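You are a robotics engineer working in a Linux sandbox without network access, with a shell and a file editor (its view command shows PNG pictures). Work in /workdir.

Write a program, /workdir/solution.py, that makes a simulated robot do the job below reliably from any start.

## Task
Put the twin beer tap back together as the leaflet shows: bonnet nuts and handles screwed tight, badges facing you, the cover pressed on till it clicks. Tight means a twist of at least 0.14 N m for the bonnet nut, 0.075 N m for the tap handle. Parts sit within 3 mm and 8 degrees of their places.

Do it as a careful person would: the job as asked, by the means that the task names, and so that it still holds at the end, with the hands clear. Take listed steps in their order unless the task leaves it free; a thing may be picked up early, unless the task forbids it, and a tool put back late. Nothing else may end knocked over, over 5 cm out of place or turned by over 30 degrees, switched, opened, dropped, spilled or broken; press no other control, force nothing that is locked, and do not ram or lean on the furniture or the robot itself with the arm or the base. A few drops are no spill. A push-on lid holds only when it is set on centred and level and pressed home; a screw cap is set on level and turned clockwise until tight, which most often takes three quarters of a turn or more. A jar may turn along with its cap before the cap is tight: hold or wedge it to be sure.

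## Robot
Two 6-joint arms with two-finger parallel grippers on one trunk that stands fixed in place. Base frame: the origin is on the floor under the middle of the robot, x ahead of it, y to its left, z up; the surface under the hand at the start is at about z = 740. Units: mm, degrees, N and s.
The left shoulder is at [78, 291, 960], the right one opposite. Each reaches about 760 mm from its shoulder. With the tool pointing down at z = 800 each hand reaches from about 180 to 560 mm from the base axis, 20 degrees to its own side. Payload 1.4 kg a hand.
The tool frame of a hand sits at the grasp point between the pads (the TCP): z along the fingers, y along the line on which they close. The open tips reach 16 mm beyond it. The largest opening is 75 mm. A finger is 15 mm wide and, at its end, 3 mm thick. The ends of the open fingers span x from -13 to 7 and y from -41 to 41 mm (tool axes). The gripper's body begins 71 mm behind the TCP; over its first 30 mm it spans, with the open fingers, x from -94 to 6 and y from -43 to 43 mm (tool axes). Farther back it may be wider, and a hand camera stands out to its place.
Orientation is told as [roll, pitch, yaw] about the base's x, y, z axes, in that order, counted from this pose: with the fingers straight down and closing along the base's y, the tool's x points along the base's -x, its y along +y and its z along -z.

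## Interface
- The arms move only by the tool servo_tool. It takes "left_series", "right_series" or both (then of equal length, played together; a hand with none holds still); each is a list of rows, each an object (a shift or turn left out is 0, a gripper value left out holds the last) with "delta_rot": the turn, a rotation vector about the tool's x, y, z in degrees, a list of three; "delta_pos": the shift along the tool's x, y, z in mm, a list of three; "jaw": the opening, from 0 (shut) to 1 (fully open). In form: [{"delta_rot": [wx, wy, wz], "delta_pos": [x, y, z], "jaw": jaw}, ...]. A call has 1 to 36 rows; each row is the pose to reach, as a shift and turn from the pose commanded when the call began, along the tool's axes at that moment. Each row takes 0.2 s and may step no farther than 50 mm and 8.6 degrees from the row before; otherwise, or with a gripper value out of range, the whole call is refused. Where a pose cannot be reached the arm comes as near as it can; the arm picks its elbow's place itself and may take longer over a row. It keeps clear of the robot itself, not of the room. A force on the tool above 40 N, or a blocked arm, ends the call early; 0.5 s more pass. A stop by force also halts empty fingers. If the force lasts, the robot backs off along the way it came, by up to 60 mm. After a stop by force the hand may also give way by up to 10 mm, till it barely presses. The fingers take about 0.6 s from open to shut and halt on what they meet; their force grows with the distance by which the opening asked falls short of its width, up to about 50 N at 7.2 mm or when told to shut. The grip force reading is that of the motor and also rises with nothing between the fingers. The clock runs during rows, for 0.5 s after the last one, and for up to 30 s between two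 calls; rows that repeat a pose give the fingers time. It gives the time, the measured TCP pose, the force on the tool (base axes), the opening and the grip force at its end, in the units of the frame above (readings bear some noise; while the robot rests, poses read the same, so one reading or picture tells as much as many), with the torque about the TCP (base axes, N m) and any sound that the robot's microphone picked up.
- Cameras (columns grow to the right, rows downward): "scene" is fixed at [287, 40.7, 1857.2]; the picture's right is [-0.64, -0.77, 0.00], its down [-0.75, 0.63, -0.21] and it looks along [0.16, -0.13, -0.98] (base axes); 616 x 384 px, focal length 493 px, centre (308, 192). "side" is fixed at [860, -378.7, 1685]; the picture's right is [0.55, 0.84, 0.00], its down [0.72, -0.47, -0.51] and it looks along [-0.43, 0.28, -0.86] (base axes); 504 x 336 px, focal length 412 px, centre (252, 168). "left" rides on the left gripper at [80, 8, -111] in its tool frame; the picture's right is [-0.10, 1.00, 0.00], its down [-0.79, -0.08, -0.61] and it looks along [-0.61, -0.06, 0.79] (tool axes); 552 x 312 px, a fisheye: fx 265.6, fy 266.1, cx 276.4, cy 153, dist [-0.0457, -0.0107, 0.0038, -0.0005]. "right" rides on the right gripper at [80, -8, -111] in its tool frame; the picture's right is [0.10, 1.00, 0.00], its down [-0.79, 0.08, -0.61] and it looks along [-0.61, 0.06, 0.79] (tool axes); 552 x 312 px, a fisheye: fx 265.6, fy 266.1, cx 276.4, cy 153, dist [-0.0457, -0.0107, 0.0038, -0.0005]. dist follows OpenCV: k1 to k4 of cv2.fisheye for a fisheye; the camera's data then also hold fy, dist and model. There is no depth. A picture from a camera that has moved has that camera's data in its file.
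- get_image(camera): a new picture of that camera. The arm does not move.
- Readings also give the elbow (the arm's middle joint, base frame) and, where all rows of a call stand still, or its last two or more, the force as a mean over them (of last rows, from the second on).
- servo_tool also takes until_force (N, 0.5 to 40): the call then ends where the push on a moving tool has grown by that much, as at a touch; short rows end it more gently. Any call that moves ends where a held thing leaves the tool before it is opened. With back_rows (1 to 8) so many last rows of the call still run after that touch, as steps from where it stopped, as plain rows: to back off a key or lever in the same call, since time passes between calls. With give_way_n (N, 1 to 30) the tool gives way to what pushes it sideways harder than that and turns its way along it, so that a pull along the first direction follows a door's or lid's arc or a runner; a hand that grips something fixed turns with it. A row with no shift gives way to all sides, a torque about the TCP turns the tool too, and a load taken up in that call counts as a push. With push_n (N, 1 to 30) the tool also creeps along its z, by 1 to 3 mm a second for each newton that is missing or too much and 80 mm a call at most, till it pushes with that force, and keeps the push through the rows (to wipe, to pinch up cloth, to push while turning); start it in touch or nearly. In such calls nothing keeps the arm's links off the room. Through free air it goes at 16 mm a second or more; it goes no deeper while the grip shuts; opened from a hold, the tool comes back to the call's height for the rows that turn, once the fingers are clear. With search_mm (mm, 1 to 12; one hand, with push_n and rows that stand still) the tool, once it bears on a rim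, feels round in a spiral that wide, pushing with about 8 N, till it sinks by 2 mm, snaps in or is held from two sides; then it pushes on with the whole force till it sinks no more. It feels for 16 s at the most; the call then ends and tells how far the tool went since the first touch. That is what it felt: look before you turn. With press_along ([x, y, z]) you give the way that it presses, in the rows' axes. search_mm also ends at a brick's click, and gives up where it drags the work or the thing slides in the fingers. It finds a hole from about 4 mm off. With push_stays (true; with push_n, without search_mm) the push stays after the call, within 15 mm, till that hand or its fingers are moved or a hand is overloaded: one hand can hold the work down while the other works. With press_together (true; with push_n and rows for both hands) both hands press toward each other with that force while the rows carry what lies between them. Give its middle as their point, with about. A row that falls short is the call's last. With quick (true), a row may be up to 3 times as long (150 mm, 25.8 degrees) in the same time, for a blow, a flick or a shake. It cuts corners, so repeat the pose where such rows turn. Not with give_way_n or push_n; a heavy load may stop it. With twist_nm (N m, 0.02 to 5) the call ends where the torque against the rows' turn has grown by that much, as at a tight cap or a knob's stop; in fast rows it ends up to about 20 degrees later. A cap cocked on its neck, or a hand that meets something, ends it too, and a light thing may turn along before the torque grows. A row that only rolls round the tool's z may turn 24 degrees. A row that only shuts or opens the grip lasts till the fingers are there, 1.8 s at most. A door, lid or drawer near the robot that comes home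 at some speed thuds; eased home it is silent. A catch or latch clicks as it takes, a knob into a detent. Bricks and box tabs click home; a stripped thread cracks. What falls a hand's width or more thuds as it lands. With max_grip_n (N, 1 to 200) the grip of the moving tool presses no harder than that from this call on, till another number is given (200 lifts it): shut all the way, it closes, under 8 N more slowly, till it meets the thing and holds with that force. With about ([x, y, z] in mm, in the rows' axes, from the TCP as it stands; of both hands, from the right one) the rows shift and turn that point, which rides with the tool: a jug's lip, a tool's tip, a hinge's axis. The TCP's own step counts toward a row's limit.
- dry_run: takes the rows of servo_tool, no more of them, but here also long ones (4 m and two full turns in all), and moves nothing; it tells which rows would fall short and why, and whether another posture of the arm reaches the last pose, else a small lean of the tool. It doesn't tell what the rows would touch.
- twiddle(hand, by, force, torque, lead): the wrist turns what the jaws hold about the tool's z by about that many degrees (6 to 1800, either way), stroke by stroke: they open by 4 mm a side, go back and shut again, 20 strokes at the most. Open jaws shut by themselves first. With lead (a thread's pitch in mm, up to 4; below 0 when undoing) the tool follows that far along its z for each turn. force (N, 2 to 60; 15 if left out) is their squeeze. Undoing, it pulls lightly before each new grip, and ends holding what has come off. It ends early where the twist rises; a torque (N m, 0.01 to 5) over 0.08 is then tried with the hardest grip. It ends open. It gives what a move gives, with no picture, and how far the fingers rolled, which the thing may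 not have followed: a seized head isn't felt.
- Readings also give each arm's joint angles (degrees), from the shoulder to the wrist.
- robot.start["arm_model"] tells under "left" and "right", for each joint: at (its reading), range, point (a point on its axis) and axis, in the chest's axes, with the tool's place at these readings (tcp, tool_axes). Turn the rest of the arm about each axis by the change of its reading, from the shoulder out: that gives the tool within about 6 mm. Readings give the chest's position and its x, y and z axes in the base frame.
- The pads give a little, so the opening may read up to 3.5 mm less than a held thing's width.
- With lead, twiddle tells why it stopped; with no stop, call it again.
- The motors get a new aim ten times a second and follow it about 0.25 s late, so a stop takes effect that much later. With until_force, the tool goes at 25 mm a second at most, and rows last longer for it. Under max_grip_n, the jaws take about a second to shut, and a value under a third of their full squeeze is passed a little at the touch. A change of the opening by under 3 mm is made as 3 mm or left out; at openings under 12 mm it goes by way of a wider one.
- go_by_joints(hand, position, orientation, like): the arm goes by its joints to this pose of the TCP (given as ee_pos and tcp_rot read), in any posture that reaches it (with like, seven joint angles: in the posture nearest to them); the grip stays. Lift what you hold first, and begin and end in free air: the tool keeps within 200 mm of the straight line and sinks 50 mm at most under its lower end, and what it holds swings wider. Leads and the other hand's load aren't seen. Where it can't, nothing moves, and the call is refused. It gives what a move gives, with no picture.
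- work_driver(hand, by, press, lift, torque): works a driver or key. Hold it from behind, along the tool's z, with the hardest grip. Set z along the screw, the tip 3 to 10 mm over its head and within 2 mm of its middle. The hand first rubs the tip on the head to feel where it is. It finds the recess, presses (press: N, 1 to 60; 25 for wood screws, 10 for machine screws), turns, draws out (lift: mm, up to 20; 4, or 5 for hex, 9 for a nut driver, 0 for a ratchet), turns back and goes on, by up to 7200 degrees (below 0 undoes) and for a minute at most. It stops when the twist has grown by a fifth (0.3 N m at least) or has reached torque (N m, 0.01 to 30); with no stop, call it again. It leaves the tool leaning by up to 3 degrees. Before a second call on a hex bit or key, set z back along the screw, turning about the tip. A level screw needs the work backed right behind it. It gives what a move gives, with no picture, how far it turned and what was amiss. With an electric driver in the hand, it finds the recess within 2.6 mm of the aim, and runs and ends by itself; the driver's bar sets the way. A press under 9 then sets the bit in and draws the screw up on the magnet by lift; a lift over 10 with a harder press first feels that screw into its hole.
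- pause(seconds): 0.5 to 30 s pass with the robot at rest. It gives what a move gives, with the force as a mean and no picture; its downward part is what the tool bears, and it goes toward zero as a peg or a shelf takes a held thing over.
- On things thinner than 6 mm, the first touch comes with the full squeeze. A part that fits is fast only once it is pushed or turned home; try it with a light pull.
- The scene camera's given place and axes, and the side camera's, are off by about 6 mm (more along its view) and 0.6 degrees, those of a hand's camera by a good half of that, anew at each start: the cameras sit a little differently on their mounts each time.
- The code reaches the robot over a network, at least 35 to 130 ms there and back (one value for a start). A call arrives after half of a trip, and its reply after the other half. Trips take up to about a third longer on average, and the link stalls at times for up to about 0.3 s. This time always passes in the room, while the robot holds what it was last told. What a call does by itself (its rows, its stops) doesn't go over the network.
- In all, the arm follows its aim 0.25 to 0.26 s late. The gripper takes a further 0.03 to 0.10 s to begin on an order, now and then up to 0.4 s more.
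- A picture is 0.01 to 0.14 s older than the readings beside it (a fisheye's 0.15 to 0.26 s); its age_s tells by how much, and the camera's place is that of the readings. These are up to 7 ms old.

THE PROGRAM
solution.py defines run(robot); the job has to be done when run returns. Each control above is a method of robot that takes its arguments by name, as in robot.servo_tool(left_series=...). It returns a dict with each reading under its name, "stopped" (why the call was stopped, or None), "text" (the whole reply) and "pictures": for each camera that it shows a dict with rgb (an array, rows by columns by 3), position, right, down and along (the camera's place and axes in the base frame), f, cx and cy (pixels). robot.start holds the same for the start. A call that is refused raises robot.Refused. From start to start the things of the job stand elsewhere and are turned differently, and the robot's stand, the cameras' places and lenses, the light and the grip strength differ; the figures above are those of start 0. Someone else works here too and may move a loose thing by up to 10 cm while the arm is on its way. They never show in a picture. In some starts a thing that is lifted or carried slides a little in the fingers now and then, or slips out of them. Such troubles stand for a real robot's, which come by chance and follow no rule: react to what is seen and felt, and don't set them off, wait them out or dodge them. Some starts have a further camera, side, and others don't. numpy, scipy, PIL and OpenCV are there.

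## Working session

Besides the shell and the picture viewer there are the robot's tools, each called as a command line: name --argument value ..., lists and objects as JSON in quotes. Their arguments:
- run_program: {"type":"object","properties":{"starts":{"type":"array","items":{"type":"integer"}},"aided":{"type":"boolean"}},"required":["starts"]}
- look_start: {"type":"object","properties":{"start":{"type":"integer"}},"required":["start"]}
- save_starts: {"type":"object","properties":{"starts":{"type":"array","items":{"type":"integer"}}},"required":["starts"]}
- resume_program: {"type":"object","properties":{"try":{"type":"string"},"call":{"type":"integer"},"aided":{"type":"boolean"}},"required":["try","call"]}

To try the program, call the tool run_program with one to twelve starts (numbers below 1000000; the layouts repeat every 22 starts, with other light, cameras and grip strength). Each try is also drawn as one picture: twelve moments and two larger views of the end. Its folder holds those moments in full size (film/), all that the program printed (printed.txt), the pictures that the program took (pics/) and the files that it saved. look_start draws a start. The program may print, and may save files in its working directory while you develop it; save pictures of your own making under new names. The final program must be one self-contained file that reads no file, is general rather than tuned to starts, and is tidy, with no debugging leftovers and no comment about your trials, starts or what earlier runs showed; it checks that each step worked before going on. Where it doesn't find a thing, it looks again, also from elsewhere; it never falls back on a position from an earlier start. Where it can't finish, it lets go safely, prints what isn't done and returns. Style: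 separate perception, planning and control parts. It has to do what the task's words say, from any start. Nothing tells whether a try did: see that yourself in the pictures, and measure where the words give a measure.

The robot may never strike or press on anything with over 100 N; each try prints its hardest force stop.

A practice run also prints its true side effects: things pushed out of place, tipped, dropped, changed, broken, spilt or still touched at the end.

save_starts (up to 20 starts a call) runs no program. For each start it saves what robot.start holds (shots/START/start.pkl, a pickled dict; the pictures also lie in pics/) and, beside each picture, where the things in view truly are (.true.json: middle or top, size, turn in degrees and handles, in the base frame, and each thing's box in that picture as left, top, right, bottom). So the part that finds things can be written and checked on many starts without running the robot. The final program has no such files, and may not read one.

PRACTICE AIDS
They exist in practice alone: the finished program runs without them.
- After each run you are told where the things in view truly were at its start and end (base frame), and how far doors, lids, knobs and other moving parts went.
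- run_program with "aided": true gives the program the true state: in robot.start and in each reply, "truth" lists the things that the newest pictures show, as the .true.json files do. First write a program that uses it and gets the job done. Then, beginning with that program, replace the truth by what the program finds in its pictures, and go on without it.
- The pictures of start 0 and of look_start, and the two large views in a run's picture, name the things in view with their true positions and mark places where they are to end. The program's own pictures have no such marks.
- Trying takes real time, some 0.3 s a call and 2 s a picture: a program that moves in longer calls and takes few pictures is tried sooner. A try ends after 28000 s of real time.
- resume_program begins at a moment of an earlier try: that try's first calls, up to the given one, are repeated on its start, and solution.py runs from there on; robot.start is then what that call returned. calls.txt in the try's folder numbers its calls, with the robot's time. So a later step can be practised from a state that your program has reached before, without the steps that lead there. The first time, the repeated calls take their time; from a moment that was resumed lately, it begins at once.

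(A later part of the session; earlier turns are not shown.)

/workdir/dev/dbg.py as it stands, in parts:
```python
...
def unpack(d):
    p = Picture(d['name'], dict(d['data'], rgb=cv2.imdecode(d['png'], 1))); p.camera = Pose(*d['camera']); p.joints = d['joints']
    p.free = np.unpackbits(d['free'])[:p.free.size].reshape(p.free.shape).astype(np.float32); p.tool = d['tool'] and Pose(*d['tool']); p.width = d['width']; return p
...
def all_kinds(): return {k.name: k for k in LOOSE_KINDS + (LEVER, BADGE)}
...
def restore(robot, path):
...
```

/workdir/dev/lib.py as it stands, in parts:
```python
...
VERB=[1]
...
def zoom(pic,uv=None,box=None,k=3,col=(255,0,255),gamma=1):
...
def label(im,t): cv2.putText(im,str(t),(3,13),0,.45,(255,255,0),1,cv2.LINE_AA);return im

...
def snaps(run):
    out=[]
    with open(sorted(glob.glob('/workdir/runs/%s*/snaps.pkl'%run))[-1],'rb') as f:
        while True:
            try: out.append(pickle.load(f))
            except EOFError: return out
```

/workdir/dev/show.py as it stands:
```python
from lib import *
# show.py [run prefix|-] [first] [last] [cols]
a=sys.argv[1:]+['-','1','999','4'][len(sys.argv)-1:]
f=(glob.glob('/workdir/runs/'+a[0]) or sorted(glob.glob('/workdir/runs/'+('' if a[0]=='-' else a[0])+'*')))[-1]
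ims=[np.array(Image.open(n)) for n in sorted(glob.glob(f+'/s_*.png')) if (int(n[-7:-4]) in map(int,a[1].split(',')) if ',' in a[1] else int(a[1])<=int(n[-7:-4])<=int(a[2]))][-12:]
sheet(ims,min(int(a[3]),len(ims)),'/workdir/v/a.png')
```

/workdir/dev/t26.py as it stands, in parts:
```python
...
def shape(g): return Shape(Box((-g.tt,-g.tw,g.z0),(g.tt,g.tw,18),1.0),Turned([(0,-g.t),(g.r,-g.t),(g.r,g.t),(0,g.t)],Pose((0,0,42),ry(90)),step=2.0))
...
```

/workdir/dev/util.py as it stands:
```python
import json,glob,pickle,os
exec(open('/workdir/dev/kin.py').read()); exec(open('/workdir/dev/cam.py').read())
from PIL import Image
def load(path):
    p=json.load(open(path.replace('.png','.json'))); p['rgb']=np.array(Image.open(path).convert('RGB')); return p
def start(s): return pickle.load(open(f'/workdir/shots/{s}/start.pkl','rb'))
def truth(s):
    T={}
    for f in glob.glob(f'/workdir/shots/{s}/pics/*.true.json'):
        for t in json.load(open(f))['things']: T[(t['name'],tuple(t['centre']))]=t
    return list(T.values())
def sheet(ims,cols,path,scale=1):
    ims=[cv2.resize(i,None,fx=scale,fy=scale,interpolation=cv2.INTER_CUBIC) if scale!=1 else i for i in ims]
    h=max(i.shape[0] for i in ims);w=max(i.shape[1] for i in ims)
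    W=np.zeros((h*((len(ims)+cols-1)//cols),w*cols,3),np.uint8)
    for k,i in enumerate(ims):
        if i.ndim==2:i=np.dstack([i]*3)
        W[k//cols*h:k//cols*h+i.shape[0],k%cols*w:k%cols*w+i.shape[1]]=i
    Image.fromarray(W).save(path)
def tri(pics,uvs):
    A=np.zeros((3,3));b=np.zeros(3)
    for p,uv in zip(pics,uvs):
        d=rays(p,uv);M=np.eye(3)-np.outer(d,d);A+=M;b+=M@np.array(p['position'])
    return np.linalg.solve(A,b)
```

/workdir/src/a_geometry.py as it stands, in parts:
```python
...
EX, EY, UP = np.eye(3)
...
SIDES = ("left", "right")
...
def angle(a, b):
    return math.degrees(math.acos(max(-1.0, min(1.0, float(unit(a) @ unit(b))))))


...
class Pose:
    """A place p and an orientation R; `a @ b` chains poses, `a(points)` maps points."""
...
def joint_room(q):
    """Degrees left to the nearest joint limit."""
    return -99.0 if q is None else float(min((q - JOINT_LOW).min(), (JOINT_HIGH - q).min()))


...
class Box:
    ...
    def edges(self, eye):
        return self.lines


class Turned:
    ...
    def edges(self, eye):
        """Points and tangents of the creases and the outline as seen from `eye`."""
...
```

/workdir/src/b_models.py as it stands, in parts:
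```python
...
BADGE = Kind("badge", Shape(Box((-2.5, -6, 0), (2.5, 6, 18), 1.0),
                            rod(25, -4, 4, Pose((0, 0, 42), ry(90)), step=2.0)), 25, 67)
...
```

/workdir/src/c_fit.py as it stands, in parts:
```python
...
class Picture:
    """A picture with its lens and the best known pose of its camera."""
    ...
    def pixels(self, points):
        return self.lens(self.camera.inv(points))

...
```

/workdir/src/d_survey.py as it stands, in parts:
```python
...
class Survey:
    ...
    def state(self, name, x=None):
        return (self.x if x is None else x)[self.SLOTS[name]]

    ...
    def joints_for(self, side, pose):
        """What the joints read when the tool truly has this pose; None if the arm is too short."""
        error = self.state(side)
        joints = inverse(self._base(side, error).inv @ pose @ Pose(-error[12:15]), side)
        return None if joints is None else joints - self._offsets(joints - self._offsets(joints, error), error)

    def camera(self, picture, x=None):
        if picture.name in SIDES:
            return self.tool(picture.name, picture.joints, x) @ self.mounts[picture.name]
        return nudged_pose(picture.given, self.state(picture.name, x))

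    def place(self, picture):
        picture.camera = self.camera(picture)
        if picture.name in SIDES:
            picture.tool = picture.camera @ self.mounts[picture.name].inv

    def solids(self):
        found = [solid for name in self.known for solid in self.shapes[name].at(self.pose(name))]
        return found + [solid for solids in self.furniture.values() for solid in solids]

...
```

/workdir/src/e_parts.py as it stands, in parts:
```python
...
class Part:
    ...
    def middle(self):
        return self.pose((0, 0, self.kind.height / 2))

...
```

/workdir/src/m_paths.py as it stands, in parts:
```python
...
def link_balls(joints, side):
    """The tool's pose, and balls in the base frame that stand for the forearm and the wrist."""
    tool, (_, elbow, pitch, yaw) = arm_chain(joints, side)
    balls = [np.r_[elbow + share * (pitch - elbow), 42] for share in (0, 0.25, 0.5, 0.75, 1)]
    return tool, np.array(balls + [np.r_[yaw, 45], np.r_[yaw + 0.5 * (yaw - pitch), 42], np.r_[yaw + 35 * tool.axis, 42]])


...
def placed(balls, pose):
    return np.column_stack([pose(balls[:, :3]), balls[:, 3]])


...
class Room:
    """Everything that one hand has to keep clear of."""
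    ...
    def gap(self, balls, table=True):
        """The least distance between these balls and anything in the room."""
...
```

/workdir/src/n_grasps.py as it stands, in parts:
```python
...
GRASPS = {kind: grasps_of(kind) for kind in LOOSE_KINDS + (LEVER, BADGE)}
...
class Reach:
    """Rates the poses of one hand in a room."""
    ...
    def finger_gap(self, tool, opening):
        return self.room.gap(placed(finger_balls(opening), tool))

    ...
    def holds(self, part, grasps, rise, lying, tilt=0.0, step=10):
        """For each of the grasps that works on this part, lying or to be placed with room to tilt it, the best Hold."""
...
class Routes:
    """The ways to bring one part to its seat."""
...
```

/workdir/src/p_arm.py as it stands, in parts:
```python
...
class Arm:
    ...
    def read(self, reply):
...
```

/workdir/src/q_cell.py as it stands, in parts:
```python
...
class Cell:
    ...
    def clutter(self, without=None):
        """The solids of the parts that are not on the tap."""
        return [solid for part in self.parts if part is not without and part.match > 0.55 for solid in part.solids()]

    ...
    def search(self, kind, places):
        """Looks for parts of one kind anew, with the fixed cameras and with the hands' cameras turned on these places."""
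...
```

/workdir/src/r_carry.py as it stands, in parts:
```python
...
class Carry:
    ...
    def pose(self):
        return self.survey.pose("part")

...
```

```bash
cd /workdir && dev/py dev/show.py 052_start1 57,58,68,69,70,71 0 3; grep -n -B8 "^T 57 " runs/052_start1/log.txt | cut -c1-220; ls runs/052_start1/pics | wc -l;  sed -n 1,60p dev/lib.py
```

```text
596-inspect friction ring [571.93, 49.19, 753.42] 16.36 0.67
597-measure handle [(88, -79, 0.41, 0.33), (81, -74, 0.42, 0.44)]
598-Route drag 5.04 ('left', 48, 48) [37.0, 58.0, 13.0] 16
599-improve left doubt 3.5 ['part'] [[23.0, 38.0]]
600-improve left doubt 2.5 ['part'] [[29.0, 38.0]]
601-  send l 22 to [571.9, 60.9, 816.4] err [-0.6, 0.5, 1.1] [0.3, -0.0, 0.1] F [4.2, 0.9, -0.1] T [0.08, 0.0, 0.02] w 0.0 39.0  
602-  send l 2 to [572.8, 59.9, 815.3] err [-0.4, 0.4, -0.7] [0.4, -0.4, 0.1] F [-10.2, 0.7, 1.0] T [0.1, -0.08, 0.02] w 0.0 39.3  
603-improve left doubt 3.3 ['tap', 'left board', 'right board', 'left lever', 'right lever', 'part'] [[283.0, 450.0], [13.0, 20.0], [0.0, 0.0], [4.0, 7.0], [45.0, 87.0], [0.0, 0.0]]
604:T 57 fricti - fit 0.00 off [-0.2, -109.2, 6.1] tilt 16 F [-10, 1, 1] true 2.3 t0 e-t [2, 3, 4]
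572
import os
os.environ['OMP_NUM_THREADS']='1';os.environ['OPENBLAS_NUM_THREADS']='1'
import json,glob,pickle,time,sys
from PIL import Image
VERB=[1]
def dbg(*a):
    if VERB[0]:print(*a)
for _f in sorted(glob.glob('/workdir/src/[a-y]_*.py')): exec(compile(open(_f).read(),_f,'exec'))
np.set_printoptions(suppress=True,linewidth=200,precision=2)
_u=open('/workdir/dev/util.py').read();exec(_u[_u.index('def load'):_u.index('def tri')])
def zoom(pic,uv=None,box=None,k=3,col=(255,0,255),gamma=1):
    im=pic.rgb if gamma==1 else (255*(pic.rgb/255)**gamma).astype(np.uint8)
    x0,y0,x1,y1=[int(v) for v in box] if box is not None else (0,0,im.shape[1],im.shape[0])
    M=np.array([[k,0,-x0*k+(k-1)/2],[0,k,-y0*k+(k-1)/2]],float)
    im=cv2.warpAffine(im,M,(int((x1-x0)*k),int((y1-y0)*k)),flags=cv2.INTER_CUBIC)
    if uv is not None:
        for U,c in (uv if isinstance(uv,list) else [(uv,col)]):
            for a in U@M[:,:2].T+M[:,2]:
                if abs(a).max()<1e4: cv2.circle(im,tuple(np.round(a).astype(int)),1 if k>=3 else 0,c,-1)
    return im
def label(im,t): cv2.putText(im,str(t),(3,13),0,.45,(255,255,0),1,cv2.LINE_AA);return im

def reading(o,s):
    r=o[s+'_tcp_rot'];return Pose(o[s+'_ee_pos'],rz(r[2])@ry(r[1])@rx(r[0])@TOOL_DOWN)
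def runpics(folder,s):
    d=start(s);gm={k:reading(d,k).inv@Picture(k,d['pictures'][k]).given for k in SIDES};out=[]
    for f in sorted(glob.glob(folder+'/pics/*.png')):
        n=f[:-4].split('_')[-1];p=Picture(n,load(f));p.no=int(os.path.basename(f).split('_')[0])
        if n in SIDES: p.joints=inverse(p.given@gm[n].inv,n)
        out.append(p)
    return out,gm
def blank(p,w=75):
    for s in (1,-1): p.cover(p.tool([c for l in FINGER_LEVELS for c in finger_corners(l,w,s)]),3)
    p.cover(p.tool(grid(np.linspace(-94, 8, 5), np.linspace(-60, 60, 9), -62)), 3)
exec(open('/workdir/dev/dbg.py').read().replace('def dbg(','def dbg_('))
def data(pat): return pickle.load(open(sorted(glob.glob('/workdir/runs/%s/d.pkl'%pat))[-1],'rb'))
SETS={13:'020',14:'020',15:'021',0:'021',1:'021',6:'021',18:'021',4:'021'}
def dataset(s):
    D=data('%s_start%d'%(SETS[s],s));S=unpack_survey(D['survey'])
    B=[t for t in D['truth'] if t['name']=='parts board'];a=[];b=[]
    for t in B:
        n=min(('left board','right board'),key=lambda n:norm(S.pose(n).p[:2]-t['centre'][:2]));a.append(S.pose(n).p);b.append(np.r_[t['centre'][:2],TABLE])
    a,b=np.array(a),np.array(b);dy=heading(a[1]-a[0])-heading(b[1]-b[0]) if len(a)>1 else 0
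    G=Pose(a.mean(0),rz(dy))@Pose(-b.mean(0))
    for t in D['truth']+[t for t,_,_ in D['parts']]:t['c']=G(t['centre'])
    return D,S
NAMES={'manifold cover':COVER,'seat ring':SEAT_RING,'friction ring':FRICTION_RING,'bonnet nut':NUT,'tap handle':HANDLE}
def racks(S):return [h for s in SIDES for k in(LEVER,BADGE) for h in Part(k,S.pose(s+' board')@racked(k,s)).hulls()]
def leaf(S,s):
    import ast
    l=[l for l in open(glob.glob('/workdir/runs/%s_start%d/log.txt'%(SETS[s],s))[0]) if l.startswith('leaflet')][-1]
    S.leaflet=on_table(*ast.literal_eval(l[8:l.index(']')+1]))(LEAFLET)
def snaps(run):
    out=[]
    with open(sorted(glob.glob('/workdir/runs/%s*/snaps.pkl'%run))[-1],'rb') as f:
        while True:
            try: out.append(pickle.load(f))
            except EOFError: return out
python3.13: can't open file '/workdir/dev/dev/show.py': [Errno 2] No such file or directory
```

View /workdir/v/a.png

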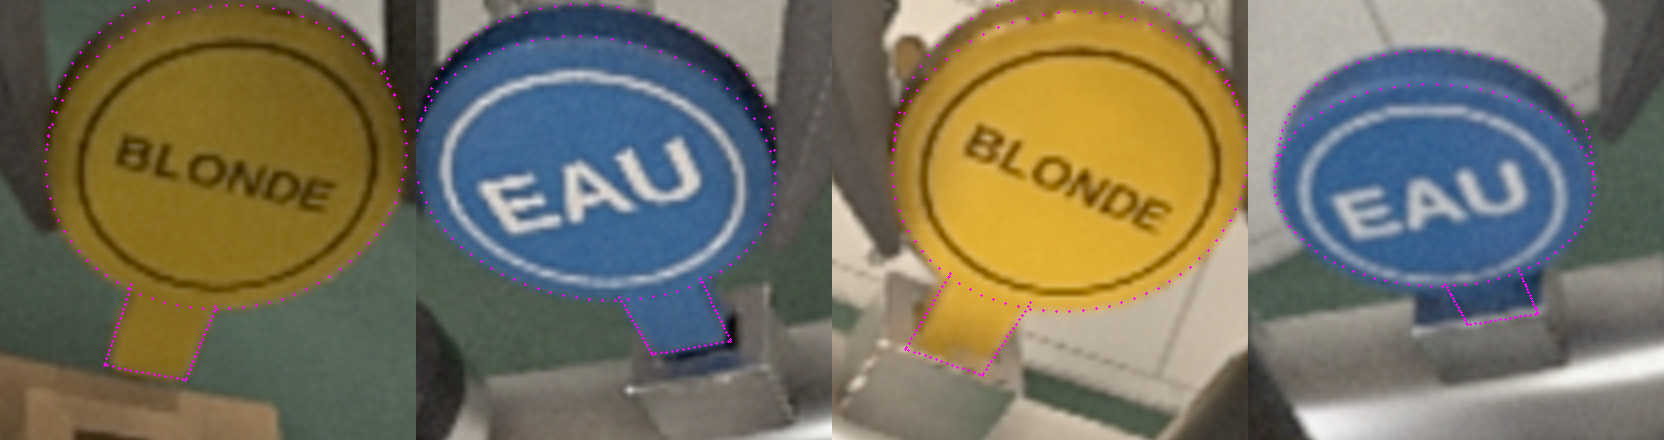

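```bash
cd /workdir && cat dev/py; cat > dev/pics.py <<'EOF'
from lib import *
# pics.py run snapnumbers : the whole pictures of snaps, with the believed part marked
S={d['no']:d for d in snaps(sys.argv[1])};K=all_kinds();ims=[]
for n in map(int,sys.argv[2].split(',')):
    d=S[n];p=unpack(d['pic']);P=p.camera@Pose(*d['seen']);e=P(K[d['kind']].shape.edges(P,p.camera.p)[0])
    ims.append(label(zoom(p,p.pixels(e),k=1,gamma=.75)[::-1,::-1].copy(),n))
sheet(ims,min(2,len(ims)),'/workdir/v/a.png')
EOF
dev/py pics.py 052_start1 57,58,69,70
```

```text
#!/bin/bash
cd /workdir/dev; PYTHONPATH=.:$PYTHONPATH python "${@:--}"Traceback (most recent call last):
  File "/workdir/dev/pics.py", line 5, in <module>
    d=S[n];p=unpack(d['pic']);P=p.camera@Pose(*d['seen']);e=P(K[d['kind']].shape.edges(P,p.camera.p)[0])
      ~^^^
KeyError: 69
```

View /workdir/v/a.png

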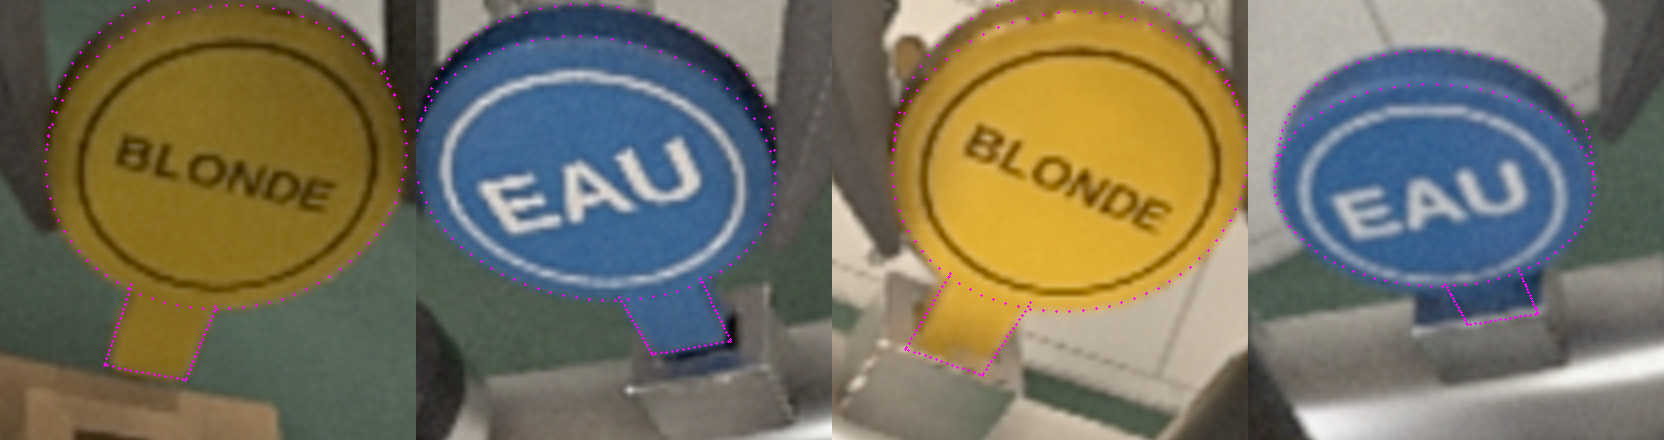

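```bash
cd /workdir && python3 - <<'EOF'
s=open('dev/lib.py').read()
s=s.replace("sorted(glob.glob('/workdir/runs/%s*/snaps.pkl'%run))[-1]","(glob.glob('/workdir/runs/%s/snaps.pkl'%run) or sorted(glob.glob('/workdir/runs/%s*/snaps.pkl'%run)))[-1]")
open('dev/lib.py','w').write(s)
EOF
rm -f v/a.png; dev/py pics.py 052_start1 57,58,69,70 && echo ok
```

```text
ok
```

View /workdir/v/a.png

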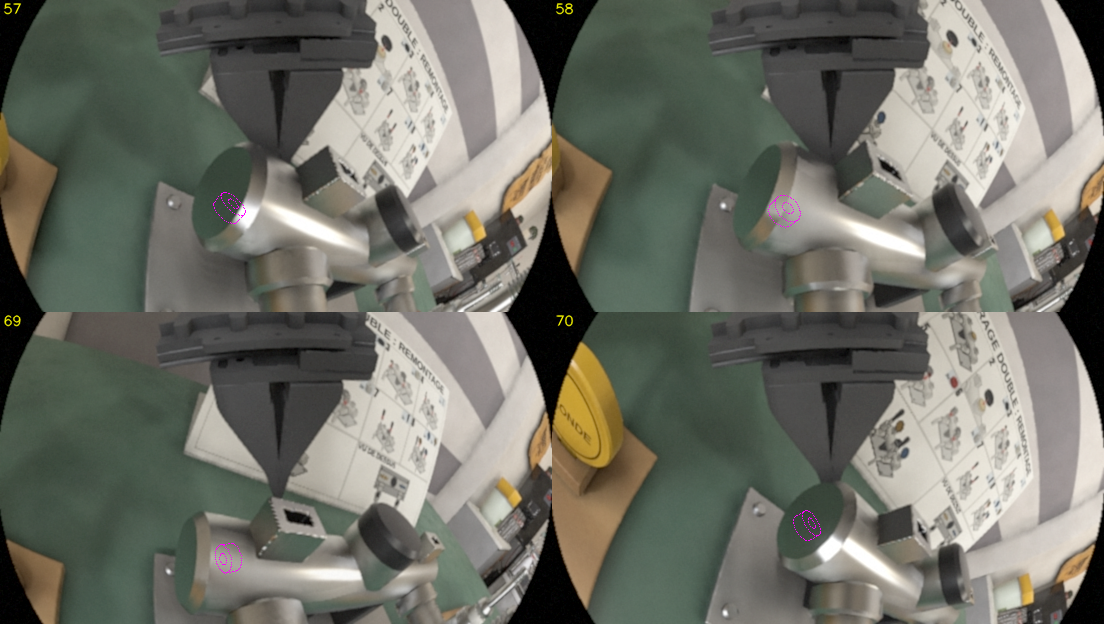

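```bash
cd /workdir && awk '/^STEP friction ring right/{f=1} f' runs/052_start5/log.txt | grep -E "^(T [0-9]+ fric|measure fric|Route|TROUBLE)" | head -8 | cut -c1-200; echo; awk '/^STEP bonnet nut right/{f=1} f' runs/052_start6/log.txt | grep -E "^(T [0-9]+ |Route|TROUBLE|slide|SLID)" | sed -n '8,34p' | cut -c1-160; echo; grep -B6 "TROUBLE bonnet nut left" runs/052_start6/log.txt | grep "^T " | cut -c1-160; grep -B3 -m1 "TROUBLE bonnet nut right" runs/052_start10/log.txt | cut -c1-160
```

```text
measure friction ring [(90, -58, 0.35, 0.75), (0, -104, 0.41, 0.58), (52, 23, 0.36, 0.59), (90, 121, 0.35, 0.75), (180, 76, 0.41, 0.58), (128, -157, 0.36, 0.59)]
measure friction ring [(31, -74, 0.82, 0.59), (91, 140, 0.8, 0.5), (0, 31, 0.71, 0.56), (125, 130, 0.74, 0.56), (90, -37, 0.76, 0.52), (180, -160, 0.62, 0.52)]
Route rest 6.4 ('left', 35, 30) [110.0, 172.0, 9.0] 31
T 78 fricti - fit 0.00 off [278.3, -25.7, -4.8] tilt 31 F [-7, 3, 1] true -12.3 t31 e-t [-8, -3, 0]
TROUBLE friction ring right the friction ring is no longer where it was
measure friction ring [(33, -75, 0.81, 0.83), (91, 143, 0.59, 0.52), (0, -145, 0.58, 0.63), (147, 104, 0.78, 0.78), (90, -53, 0.51, 0.53), (180, -89, 0.48, 0.6)]
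Route rest 6.35 ('left', 35, 30) [110.0, 172.0, 10.0] 33
T 79 fricti - fit 0.00 off [278.3, -23.9, -3.8] tilt 32 F [2, -2, 1] true -12.3 t31 e-t [-8, -1, 1]

slide? 114.92 190.05 117.38 191.47 [0.16, -0.06, -0.17, -0.11, -0.31, -0.21]
T 109 bonnet H fit 0.60 off [1.7, -0.1, 5.8] tilt 90 F [0, 0, 0] true -15.0 t90 e-t [-5, -1, 0]
Route fit 1.86 ('right', 21, 70) [-327.0, 46.0, 17.0] 89
T 110 bonnet - fit 0.64 off [-249.5, 97.2, -75.5] tilt 88 F [2, 4, -2] true -96.0 t90 e-t [-4, -2, 0] ('lev', [-1, -2], 0)
T 111 bonnet - fit 0.63 off [-249.9, 97.1, -75.5] tilt 88 F [0, 0, 1] true -96.0 t90 e-t [-4, -2, 0] ('lev', [-1, -2], 0)
slide? 144.48 204.53 144.26 204.54 [0.34, 0.06, -0.46, -0.04, -0.18, 0.12]
T 112 bonnet H fit 0.71 off [-250.3, 96.9, -34.7] tilt 88 F [1, 0, -3] true -56.0 t90 e-t [-6, -2, 1] ('lev', [-1, -2], 0)
slide? 131.79 204.93 140.61 205.86 [0.92, 0.23, -0.83, -0.11, 1.39, 0.35]
T 113 bonnet H fit 0.64 off [-1.3, -0.4, 71.3] tilt 1 F [0, 0, 0] true 69.0 t4 e-t [-4, -1, 1] ('lev', [-1, -2], 0)
slide? 126.98 198.89 126.6 189.53 [0.11, 0.02, -0.64, -0.21, 5.37, -0.52]
T 114 bonnet H fit 0.64 off [0.1, 0.5, 32.4] tilt 0 F [0, 0, 1] true 31.0 t3 e-t [-4, -1, 0] ('lev', [-1, -2], 0)
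slide? 115.72 204.77 123.48 194.13 [0.18, -0.05, -0.74, -0.19, 5.47, -0.61]
T 115 bonnet H fit 0.57 off [-3.1, -2.0, 16.5] tilt 0 F [-4, -1, -1] true 15.0 t3 e-t [-4, -1, 0] ('lev', [-1, -2], 0)
slide? 115.37 180.73 122.5 177.46 [-5.94, -0.86, 5.92, -0.52, -4.3, -0.86]
T 116 bonnet H fit 0.64 off [-0.4, -1.0, 8.5] tilt 0 F [-1, 0, 0] true 7.0 t3 e-t [-5, -1, 0] ('lev', [-1, -2], 0)
slide? 114.62 179.74 116.94 177.71 [-5.65, -0.69, 6.77, 0.07, -1.62, -0.81]
T 117 bonnet H fit 0.64 off [0.0, -0.6, 9.0] tilt 0 F [0, -1, -3] true 8.0 t3 e-t [-5, -1, 1] ('lev', [-1, -2], 0)
slide? 91.17 161.32 94.78 161.32 [-3.98, -0.73, 4.42, 0.41, 0.4, -1.26]
T 118 bonnet H fit 0.57 off [1.9, 0.7, 5.5] tilt 1 F [-2, -1, 0] true 4.0 t5 e-t [-4, -1, 0] ('lev', [-1, -2], 1)
slide? 81.51 150.0 105.79 153.57 [1.78, 0.08, -3.75, -0.23, 5.69, -0.28]
SLID
T 119 bonnet H fit 0.69 off [-0.4, -0.0, 5.1] tilt 4 F [-1, -1, -1] true 4.0 t6 e-t [-5, -1, 0] ('lev', [-1, -2], 1)
T 120 bonnet - fit 0.44 off [0.2, 0.0, 7.6] tilt 12 F [0, 0, -3] true 4.0 t0 e-t [-1, 0, 3] ('lev', [3, -1], 0)
TROUBLE bonnet nut right the bonnet nut is not on its place
TROUBLE bonnet nut right no bonnet nut could be found

T 88 bonnet - fit 0.61 off [-29.5, -43.0, -92.0] tilt 0 F [0, -1, 2] true -92.0 t0 e-t [-5, -1, 0] ('lev', [-2, 4], 0)
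T 89 bonnet - fit 0.49 off [-29.5, -42.9, -92.1] tilt 0 F [2, 0, 1] true -92.0 t0 e-t [-5, -1, 0] ('lev', [-2, 4], 0)
slide? 35.08 188.47 49.68 136.85 [-2.64, 0.01, 9.98, -2.94, -22.14, -6.3]
improve right doubt 1.3 ['tap', 'left board', 'right board', 'left lever', 'right lever'] [[2.0, 3.0], [0.0, 0.0], [9.0, 11.0], [0.0, 0.0], [0.0, 0.0]]
T 99 bonnet H fit 0.19 off [9.5, -409.1, -51.1] tilt 0 F [2, -1, -3] true -73.0 t0 e-t [3, 1, 21] ('lev', [-2, -1], 0)
TROUBLE bonnet nut right the bonnet nut lies askew in the fingers
```

```bash
cd /workdir && cat src/m_paths.py; awk '/^STEP handle right/{f=1} f' runs/052_start10/log.txt | grep -E "^(T [0-9]+ |Route|TROUBLE|  send|gripped)" | awk '/^Route/{f=1} f' | sed -n '6,14p' | cut -c1-200
```

```text
# ----------------------------------------------------------------------------
# Planning: clearance and paths
# ----------------------------------------------------------------------------

@lru_cache(maxsize=64)
def finger_balls(width):
    """Balls (x, y, z, radius) in the tool frame that stand for the two fingers."""
    balls = []
    for z in (15.3, 11, 6, 0, -7, -15, -25, -36, -48, -60):
        slope, back, thick = (np.interp(-z, -FINGER_LEVELS[:, 0], FINGER_LEVELS[:, k]) for k in (1, 2, 3))
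        radius = min(thick / 2, 17.0 - z)
        for x in np.linspace(slope + radius, back - radius, 3 if z > 5 else 4):
            balls += [(x, s * (width / 2 + thick / 2), z, radius) for s in (1, -1)]
    return np.array(balls)


def palm_balls(side):
    palm = [(x, y, -86, 16) for x in (-80, -56, -32, -8) for y in (-31, 0, 31)]
    back = [(x, y, -120, 24) for x in (-75, -44, -13) for y in (-36, 0, 36)]
    camera = [(x, 8 * sign_of(side), z, r) for x, z, r in ((25, -122, 12), (45, -122, 12), (65, -122, 14), (86, -119, 22))]
    return np.array(palm + back + camera, float)


def link_balls(joints, side):
    """The tool's pose, and balls in the base frame that stand for the forearm and the wrist."""
    tool, (_, elbow, pitch, yaw) = arm_chain(joints, side)
    balls = [np.r_[elbow + share * (pitch - elbow), 42] for share in (0, 0.25, 0.5, 0.75, 1)]
    return tool, np.array(balls + [np.r_[yaw, 45], np.r_[yaw + 0.5 * (yaw - pitch), 42], np.r_[yaw + 35 * tool.axis, 42]])


def upper_arm_balls(joints, side):
    root, elbow = arm_chain(joints, side)[1][:2]
    return np.array([np.r_[root + share * (elbow - root), 40] for share in (0.3, 0.55, 0.8)])


def placed(balls, pose):
    return np.column_stack([pose(balls[:, :3]), balls[:, 3]])


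STAND = Box((-400, -440, 0), (160, 440, 865), None).solids + [
    solid for side in SIDES for solid in rod(72, -100, 55, Pose(shoulder(side)), step=None).solids]


class Room:
    """Everything that one hand has to keep clear of."""

    def __init__(self, solids, balls=np.zeros((0, 4))):
        self.solids, self.balls = Solids(list(solids) + STAND), balls

    def gap(self, balls, table=True):
        """The least distance between these balls and anything in the room."""
        gaps = self.solids.distance(balls[:, :3])
        if table:
            gaps = np.minimum(gaps, balls[:, 2] - TABLE)
        if len(self.balls):
            between = np.linalg.norm(balls[:, None, :3] - self.balls[:, :3], axis=2) - self.balls[:, 3]
            gaps = np.minimum(gaps, between.min(1))
        return float((gaps - balls[:, 3]).min())


JOINT_LEVERS = np.array([8.0, 8.0, 6.0, 5.0, 4.0, 2.5])


def joint_way(a, b):
    return norm((a - b) * JOINT_LEVERS)


def between(a, b, step):
    count = max(1, math.ceil(joint_way(a, b) / step))
    return [a + (b - a) * (k + 1) / count for k in range(count)]


def find_path(start, goal, gap_at, side, margin=22.0):
    """Joint-space corners from start to goal along which gap_at stays roomy; None if there is no such path."""
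    ends = [(joints, gap_at(joints)) for joints in (start, goal)]

    def clear(joints):
        need = min([margin] + [gap - 2 + 0.15 * joint_way(joints, end) for end, gap in ends])
        return gap_at(joints) >= need

    nodes, random = [start, goal], np.random.default_rng(0)
    for end in (start, goal):
        pose = forward(end, side)
        inward = unit((shoulder(side) - pose.p) * [1, 1, 0])
        nodes += [inverse(pose.shifted(UP * up + inward * back), side)
                  for up, back in ((40, 0), (90, 0), (150, 0), (60, 60), (120, 100), (200, 100), (0, 100))]
    nodes += [start + random.uniform() * (goal - start) + random.normal(0, 1, 6) * [12, 20, 15, 20, 10, 10]
              - [0, 15, 0, 0, 0, 0] for _ in range(40)]
    nodes = nodes[:2] + [joints for joints in nodes[2:] if joint_room(joints) > 3 and clear(joints)]
    cost = np.array([[joint_way(a, b) + 30 for b in nodes] for a in nodes])
    checked = set()
    for _ in range(150):
        route, before = [1], dijkstra(cost, indices=0, return_predecessors=True)[1]
        while route[0] > 0:
            route.insert(0, before[route[0]])
        if route[0] < 0:
            return None
        for a, b in zip(route, route[1:]):
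            if (a, b) not in checked and not all(map(clear, between(nodes[a], nodes[b], 20))):
                cost[a, b] = cost[b, a] = np.inf
                break
            checked.add((a, b))
        else:
            return [nodes[k] for k in route]
    return None


def view_pose(mount, target, yaw, lean, distance, upward=14.0):
    """The tool pose from which the hand's camera sees a target beyond the fingertips."""
    sight = mount.R @ [0, -math.sin(math.radians(upward)), math.cos(math.radians(upward))]
    R = leaning(yaw, lean)
    return Pose(target - R @ (mount.p + distance * sight), R)
  send r 4 to [447.8, 81.9, 779.1] err [-1.1, -0.4, 2.6] [-0.3, 0.1, -0.1] F [-3.2, -4.3, 1.6] T [0.01, 0.03, -0.03] w 36.1 0.0  
T 176 handle - fit 0.68 off [197.3, 43.2, -2.8] tilt 88 F [-3, -4, 2] true -17.2 t87 e-t [5, 1, 0]
  send r 3 to [448.1, 82.1, 765.5] err [-1.1, -0.2, 2.4] [-0.3, 0.3, -0.2] F [0.4, -0.5, 1.8] T [-0.06, 0.0, -0.04] w 36.1 0.1  
  send r 3 to [448.6, 82.9, 761.5] err [-0.8, 0.6, 2.9] [-0.2, 0.0, -0.2] F [-0.2, -1.2, 1.8] T [-0.01, 0.06, -0.02] w 36.1 0.1  
  send r 2 to [448.7, 82.8, 761.4] err [-0.6, 0.5, 2.8] [-0.0, -0.0, -0.1] F [-0.9, -0.8, 1.1] T [-0.03, -0.01, -0.03] w 22.1 50.7 {'max_grip_n': 200} 
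gripped 22.1 21.71
  send r 5 to [446.0, 77.6, 796.7] err [-3.3, -4.3, -6.8] [-1.3, 0.8, -0.2] F [1.1, -1.0, -5.5] T [-0.03, 0.03, -0.04] w 22.1 50.2  
T 177 handle H fit 0.51 off [196.7, 34.0, 28.9] tilt 86 F [1, -1, -6] true 11.8 t84 e-t [5, 1, 1]
TROUBLE handle right there is no free way for the right hand
```

```bash
cd /workdir && sed -n 1,25p dev/t25.py; cat >> dev/lib.py <<'EOF'
class _R:
    def __init__(s,n): s.start=start(n); s.Refused=Exception
def job_at(path):
    import re
    return restore(_R(int(re.search(r'start(\d+)',path).group(1))%22),path)
EOF
cat > /tmp/t1.py <<'EOF'
from lib import *
VERB[0]=0
for cp in (1,4,13):
    J=job_at('052_start4/cp_%d.pkl'%cp);C=J.cell;S=C.survey
    part=min([p for p in C.parts if p.kind is BADGE],key=lambda p:p.middle[1])
    room=Room(S.solids()+C.clutter(part));R=Routes(S,['left'],room,part,'right')
    picks=R.reaches[0].holds(part,GRASPS[BADGE],45,True)
    def nm(g): 
        return (int(g.width),)+tuple(np.round(-g.pose.axis,1).tolist())
    print(cp,part.middle,'picks',len(picks),'places',len(R.fitting[0]),'both',len(set(picks)&set(R.fitting[0])))
    print(' picks',[(nm(g),round(h.cost,1)) for g,h in sorted(picks.items(),key=lambda t:t[1].cost)[:6]])
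    print(' places',[(nm(g),round(h.cost,1)) for g,h in sorted(R.fitting[0].items(),key=lambda t:t[1].cost)[:6]])
EOF
dev/py /tmp/t1.py
```

```text
from t16 import *
def say(r):
    return '%s%.1f%s%d/%d'%(r.purpose[0].upper()*(r.purpose!='fit'),r.cost,r.pick.side[0],angle(r.pick.tool.axis,-UP),angle(r.place.tool.axis,-UP)) if r.pick else 'NO'
for s in map(int,sys.argv[1:]):
    np.random.seed(s);S,parts=scene(s);t0=time.time();out=[];tap=S.pose('tap')
    for k in ORDER:
        for side in SIDES[:1 if k is COVER else 2]:
            mine=[p for p in parts if p.kind is k]
            if not mine:continue
            p=max(mine,key=lambda p:tap.inv(p.middle)[1]*sign_of(side));parts.remove(p)
            room=Room(S.solids()+[x for q in parts for x in q.solids()]);o=[];t1=time.time()
            for n in range(4):
                r=Routes(S,SIDES,room,p,side).best(n==0);o.append(say(r))
                if r.purpose=='fit':break
                p=Part(k,r.place.tool@r.place.grasp.pose.inv);o[-1]+='%s t%d'%(tap.inv(p.middle)[:2].astype(int).tolist(),p.tilt)
            if len(o)>1 or r.cost>3:out.append('%s(%.0fs) %s |'%(k.name[:2],time.time()-t1,' > '.join(o)))
            S.shapes['tap']=Shape(*S.shapes['tap'].pieces,Fixed(k.shape,seat_of(k,side)))
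    print(s,'%.0fs'%(time.time()-t0),' '.join(out),flush=True)
1 [640.14 272.87 783.5 ] picks 0 places 21 both 0
 picks []
 places [((50, -0.2, 0.5, 0.9), np.float64(0.4)), ((50, -0.3, 0.3, 0.9), np.float64(0.5)), ((50, -0.3, 0.5, 0.8), np.float64(0.5)), ((50, -0.0, 0.5, 0.9), np.float64(0.5)), ((50, -0.2, 0.3, 0.9), np.float64(0.5)), ((50, -0.0, 0.3, 0.9), np.float64(0.6))]
4 [640.14 272.87 783.5 ] picks 0 places 58 both 0
 picks []
 places [((50, -0.3, 0.2, 0.9), np.float64(0.3)), ((50, -0.3, 0.3, 0.9), np.float64(0.3)), ((50, -0.5, 0.3, 0.8), np.float64(0.3)), ((50, -0.2, 0.3, 0.9), np.float64(0.3)), ((50, -0.2, 0.2, 1.0), np.float64(0.3)), ((50, -0.3, 0.5, 0.8), np.float64(0.3))]
13 [640.14 272.87 783.5 ] picks 0 places 63 both 0
 picks []
 places [((50, -0.3, 0.3, 0.9), np.float64(0.2)), ((50, -0.3, 0.2, 0.9), np.float64(0.2)), ((50, -0.5, 0.3, 0.8), np.float64(0.3)), ((50, -0.5, 0.2, 0.9), np.float64(0.3)), ((50, -0.2, 0.3, 0.9), np.float64(0.3)), ((50, -0.3, 0.5, 0.8), np.float64(0.3))]
```

```bash
cd /workdir && cat > /tmp/t1.py <<'EOF'
from lib import *
VERB[0]=0
for cp in (1,13):
    J=job_at('052_start4/cp_%d.pkl'%cp);C=J.cell;S=C.survey
    part=min([p for p in C.parts if p.kind is BADGE],key=lambda p:p.middle[1])
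    room=Room(S.solids()+C.clutter(part));r=Reach(S,'left',room);out=[]
    print(S.known,[S.state(n) for n in S.known[:3]],list(S.furniture),S.leaflet[:,:].round())
    for g in GRASPS[BADGE]:
        t=part.pose@g.pose;j=S.joints_for('left',t)
        if joint_room(j)<0: continue
        out.append((round(joint_room(j)),round(room.gap(placed(r.palm,t))),round(room.gap(link_balls(j,'left')[1])),round(r.finger_gap(t,g.width+8)),g.width,np.round(-g.pose.axis,1).tolist(),round(angle(t.axis,-UP))))
    for o in sorted(out,key=lambda o:-min(o[0]*2-8,o[1]-6,o[2]-6,o[3]*3))[:7]:print(o)
EOF
dev/py /tmp/t1.py
```

```text
['tap', 'left board', 'right board', 'left lever', 'right lever'] [array([483.02, 401.96,  44.94]), array([250.46, 529.66,  12.64]), array([652.2 , 188.64,  37.81])] ['leaflet', 'wall 1', 'wall -1'] [[ 560.  275.  740.]
 [ 497.  715.  740.]
 [ 750.  302. 1015.]
 [ 687.  742. 1015.]
 [ 774.  306. 1015.]
 [ 712.  745. 1015.]
 [ 774.  306.  740.]
 [ 712.  745.  740.]]
(17, -7, 21, -9, 50, [-1.0, -0.0, 0.0], 90)
(18, 10, 33, -10, 50, [-0.9, -0.3, 0.2], 80)
(25, 1, 33, -10, 50, [-1.0, -0.2, 0.1], 85)
(3, -20, 4, -13, 50, [-1.0, 0.0, 0.0], 90)
(5, -32, 4, -13, 50, [-1.0, 0.0, 0.0], 90)
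(7, 19, 42, -13, 50, [-0.9, -0.4, 0.3], 71)
(22, 10, 46, -13, 50, [-0.9, -0.3, 0.2], 77)
['tap', 'left board', 'right board'] [array([485.29, 402.6 ,  44.71]), array([252.9 , 530.64,  12.48]), array([654.32, 189.07,  37.68])] ['leaflet', 'wall 1', 'wall -1'] [[ 560.  275.  740.]
 [ 497.  715.  740.]
 [ 750.  302. 1015.]
 [ 687.  742. 1015.]
 [ 774.  306. 1015.]
 [ 712.  745. 1015.]
 [ 774.  306.  740.]
 [ 712.  745.  740.]]
(16, -7, 23, -9, 50, [-1.0, -0.0, 0.0], 90)
(18, 12, 30, -10, 50, [-0.9, -0.3, 0.2], 80)
(25, 3, 24, -10, 50, [-1.0, -0.2, 0.1], 85)
(10, 19, 39, -13, 50, [-0.9, -0.4, 0.3], 71)
(22, 11, 39, -13, 50, [-0.9, -0.3, 0.2], 77)
(26, -5, 33, -13, 50, [-1.0, -0.1, 0.1], 84)
(16, -20, 25, -13, 50, [-1.0, -0.0, 0.0], 90)
```

```bash
cd /workdir && grep -E "^(leaflet|wall|(left|right) board|tap )" runs/052_start*/log.txt | grep -E "leaflet" | cut -c1-90; cat > /tmp/t2.py <<'EOF'
from lib import *
VERB[0]=0
J=job_at('052_start4/cp_13.pkl');S=J.cell.survey;d=start(4);ims=[]
for n in d['pictures']:
    if n in SIDES: continue
    p=Picture(n,d['pictures'][n]);S.place(p)
    L=S.leaflet;pts=np.concatenate([np.linspace(L[a],L[b],30) for a,b in ((0,1),(0,2),(1,3),(2,3),(6,7),(0,6),(1,7))])
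    ims.append(zoom(p,p.pixels(pts),k=1.6,gamma=.8))
sheet(ims,2,'/workdir/v/a.png')
EOF
dev/py /tmp/t2.py && echo ok
```

```text
runs/052_start1/log.txt:leaflet [651.69, -122.13, -7.55] 0.66
runs/052_start1/log.txt:leaflet [682.24, -134.87, -5.47] 0.59
runs/052_start10/log.txt:leaflet [762.24, -11.14, 7.68] 0.76
runs/052_start10/log.txt:leaflet [750.51, -28.57, 8.43] 0.51
runs/052_start18/log.txt:leaflet [622.61, -251.08, -6.48] 0.61
runs/052_start18/log.txt:leaflet [627.2, -250.66, -5.62] 0.46
runs/052_start4/log.txt:leaflet [626.03, 397.86, 47.63] 0.61
runs/052_start4/log.txt:leaflet [540.09, 496.48, 8.12] 0.49
runs/052_start5/log.txt:leaflet [692.34, -237.49, -0.01] 0.56
runs/052_start5/log.txt:leaflet [694.53, -237.51, 6.85] 0.56
runs/052_start6/log.txt:leaflet [703.72, -35.43, 7.44] 0.6
runs/052_start6/log.txt:leaflet [699.24, -50.16, 5.14] 0.45
ok
```

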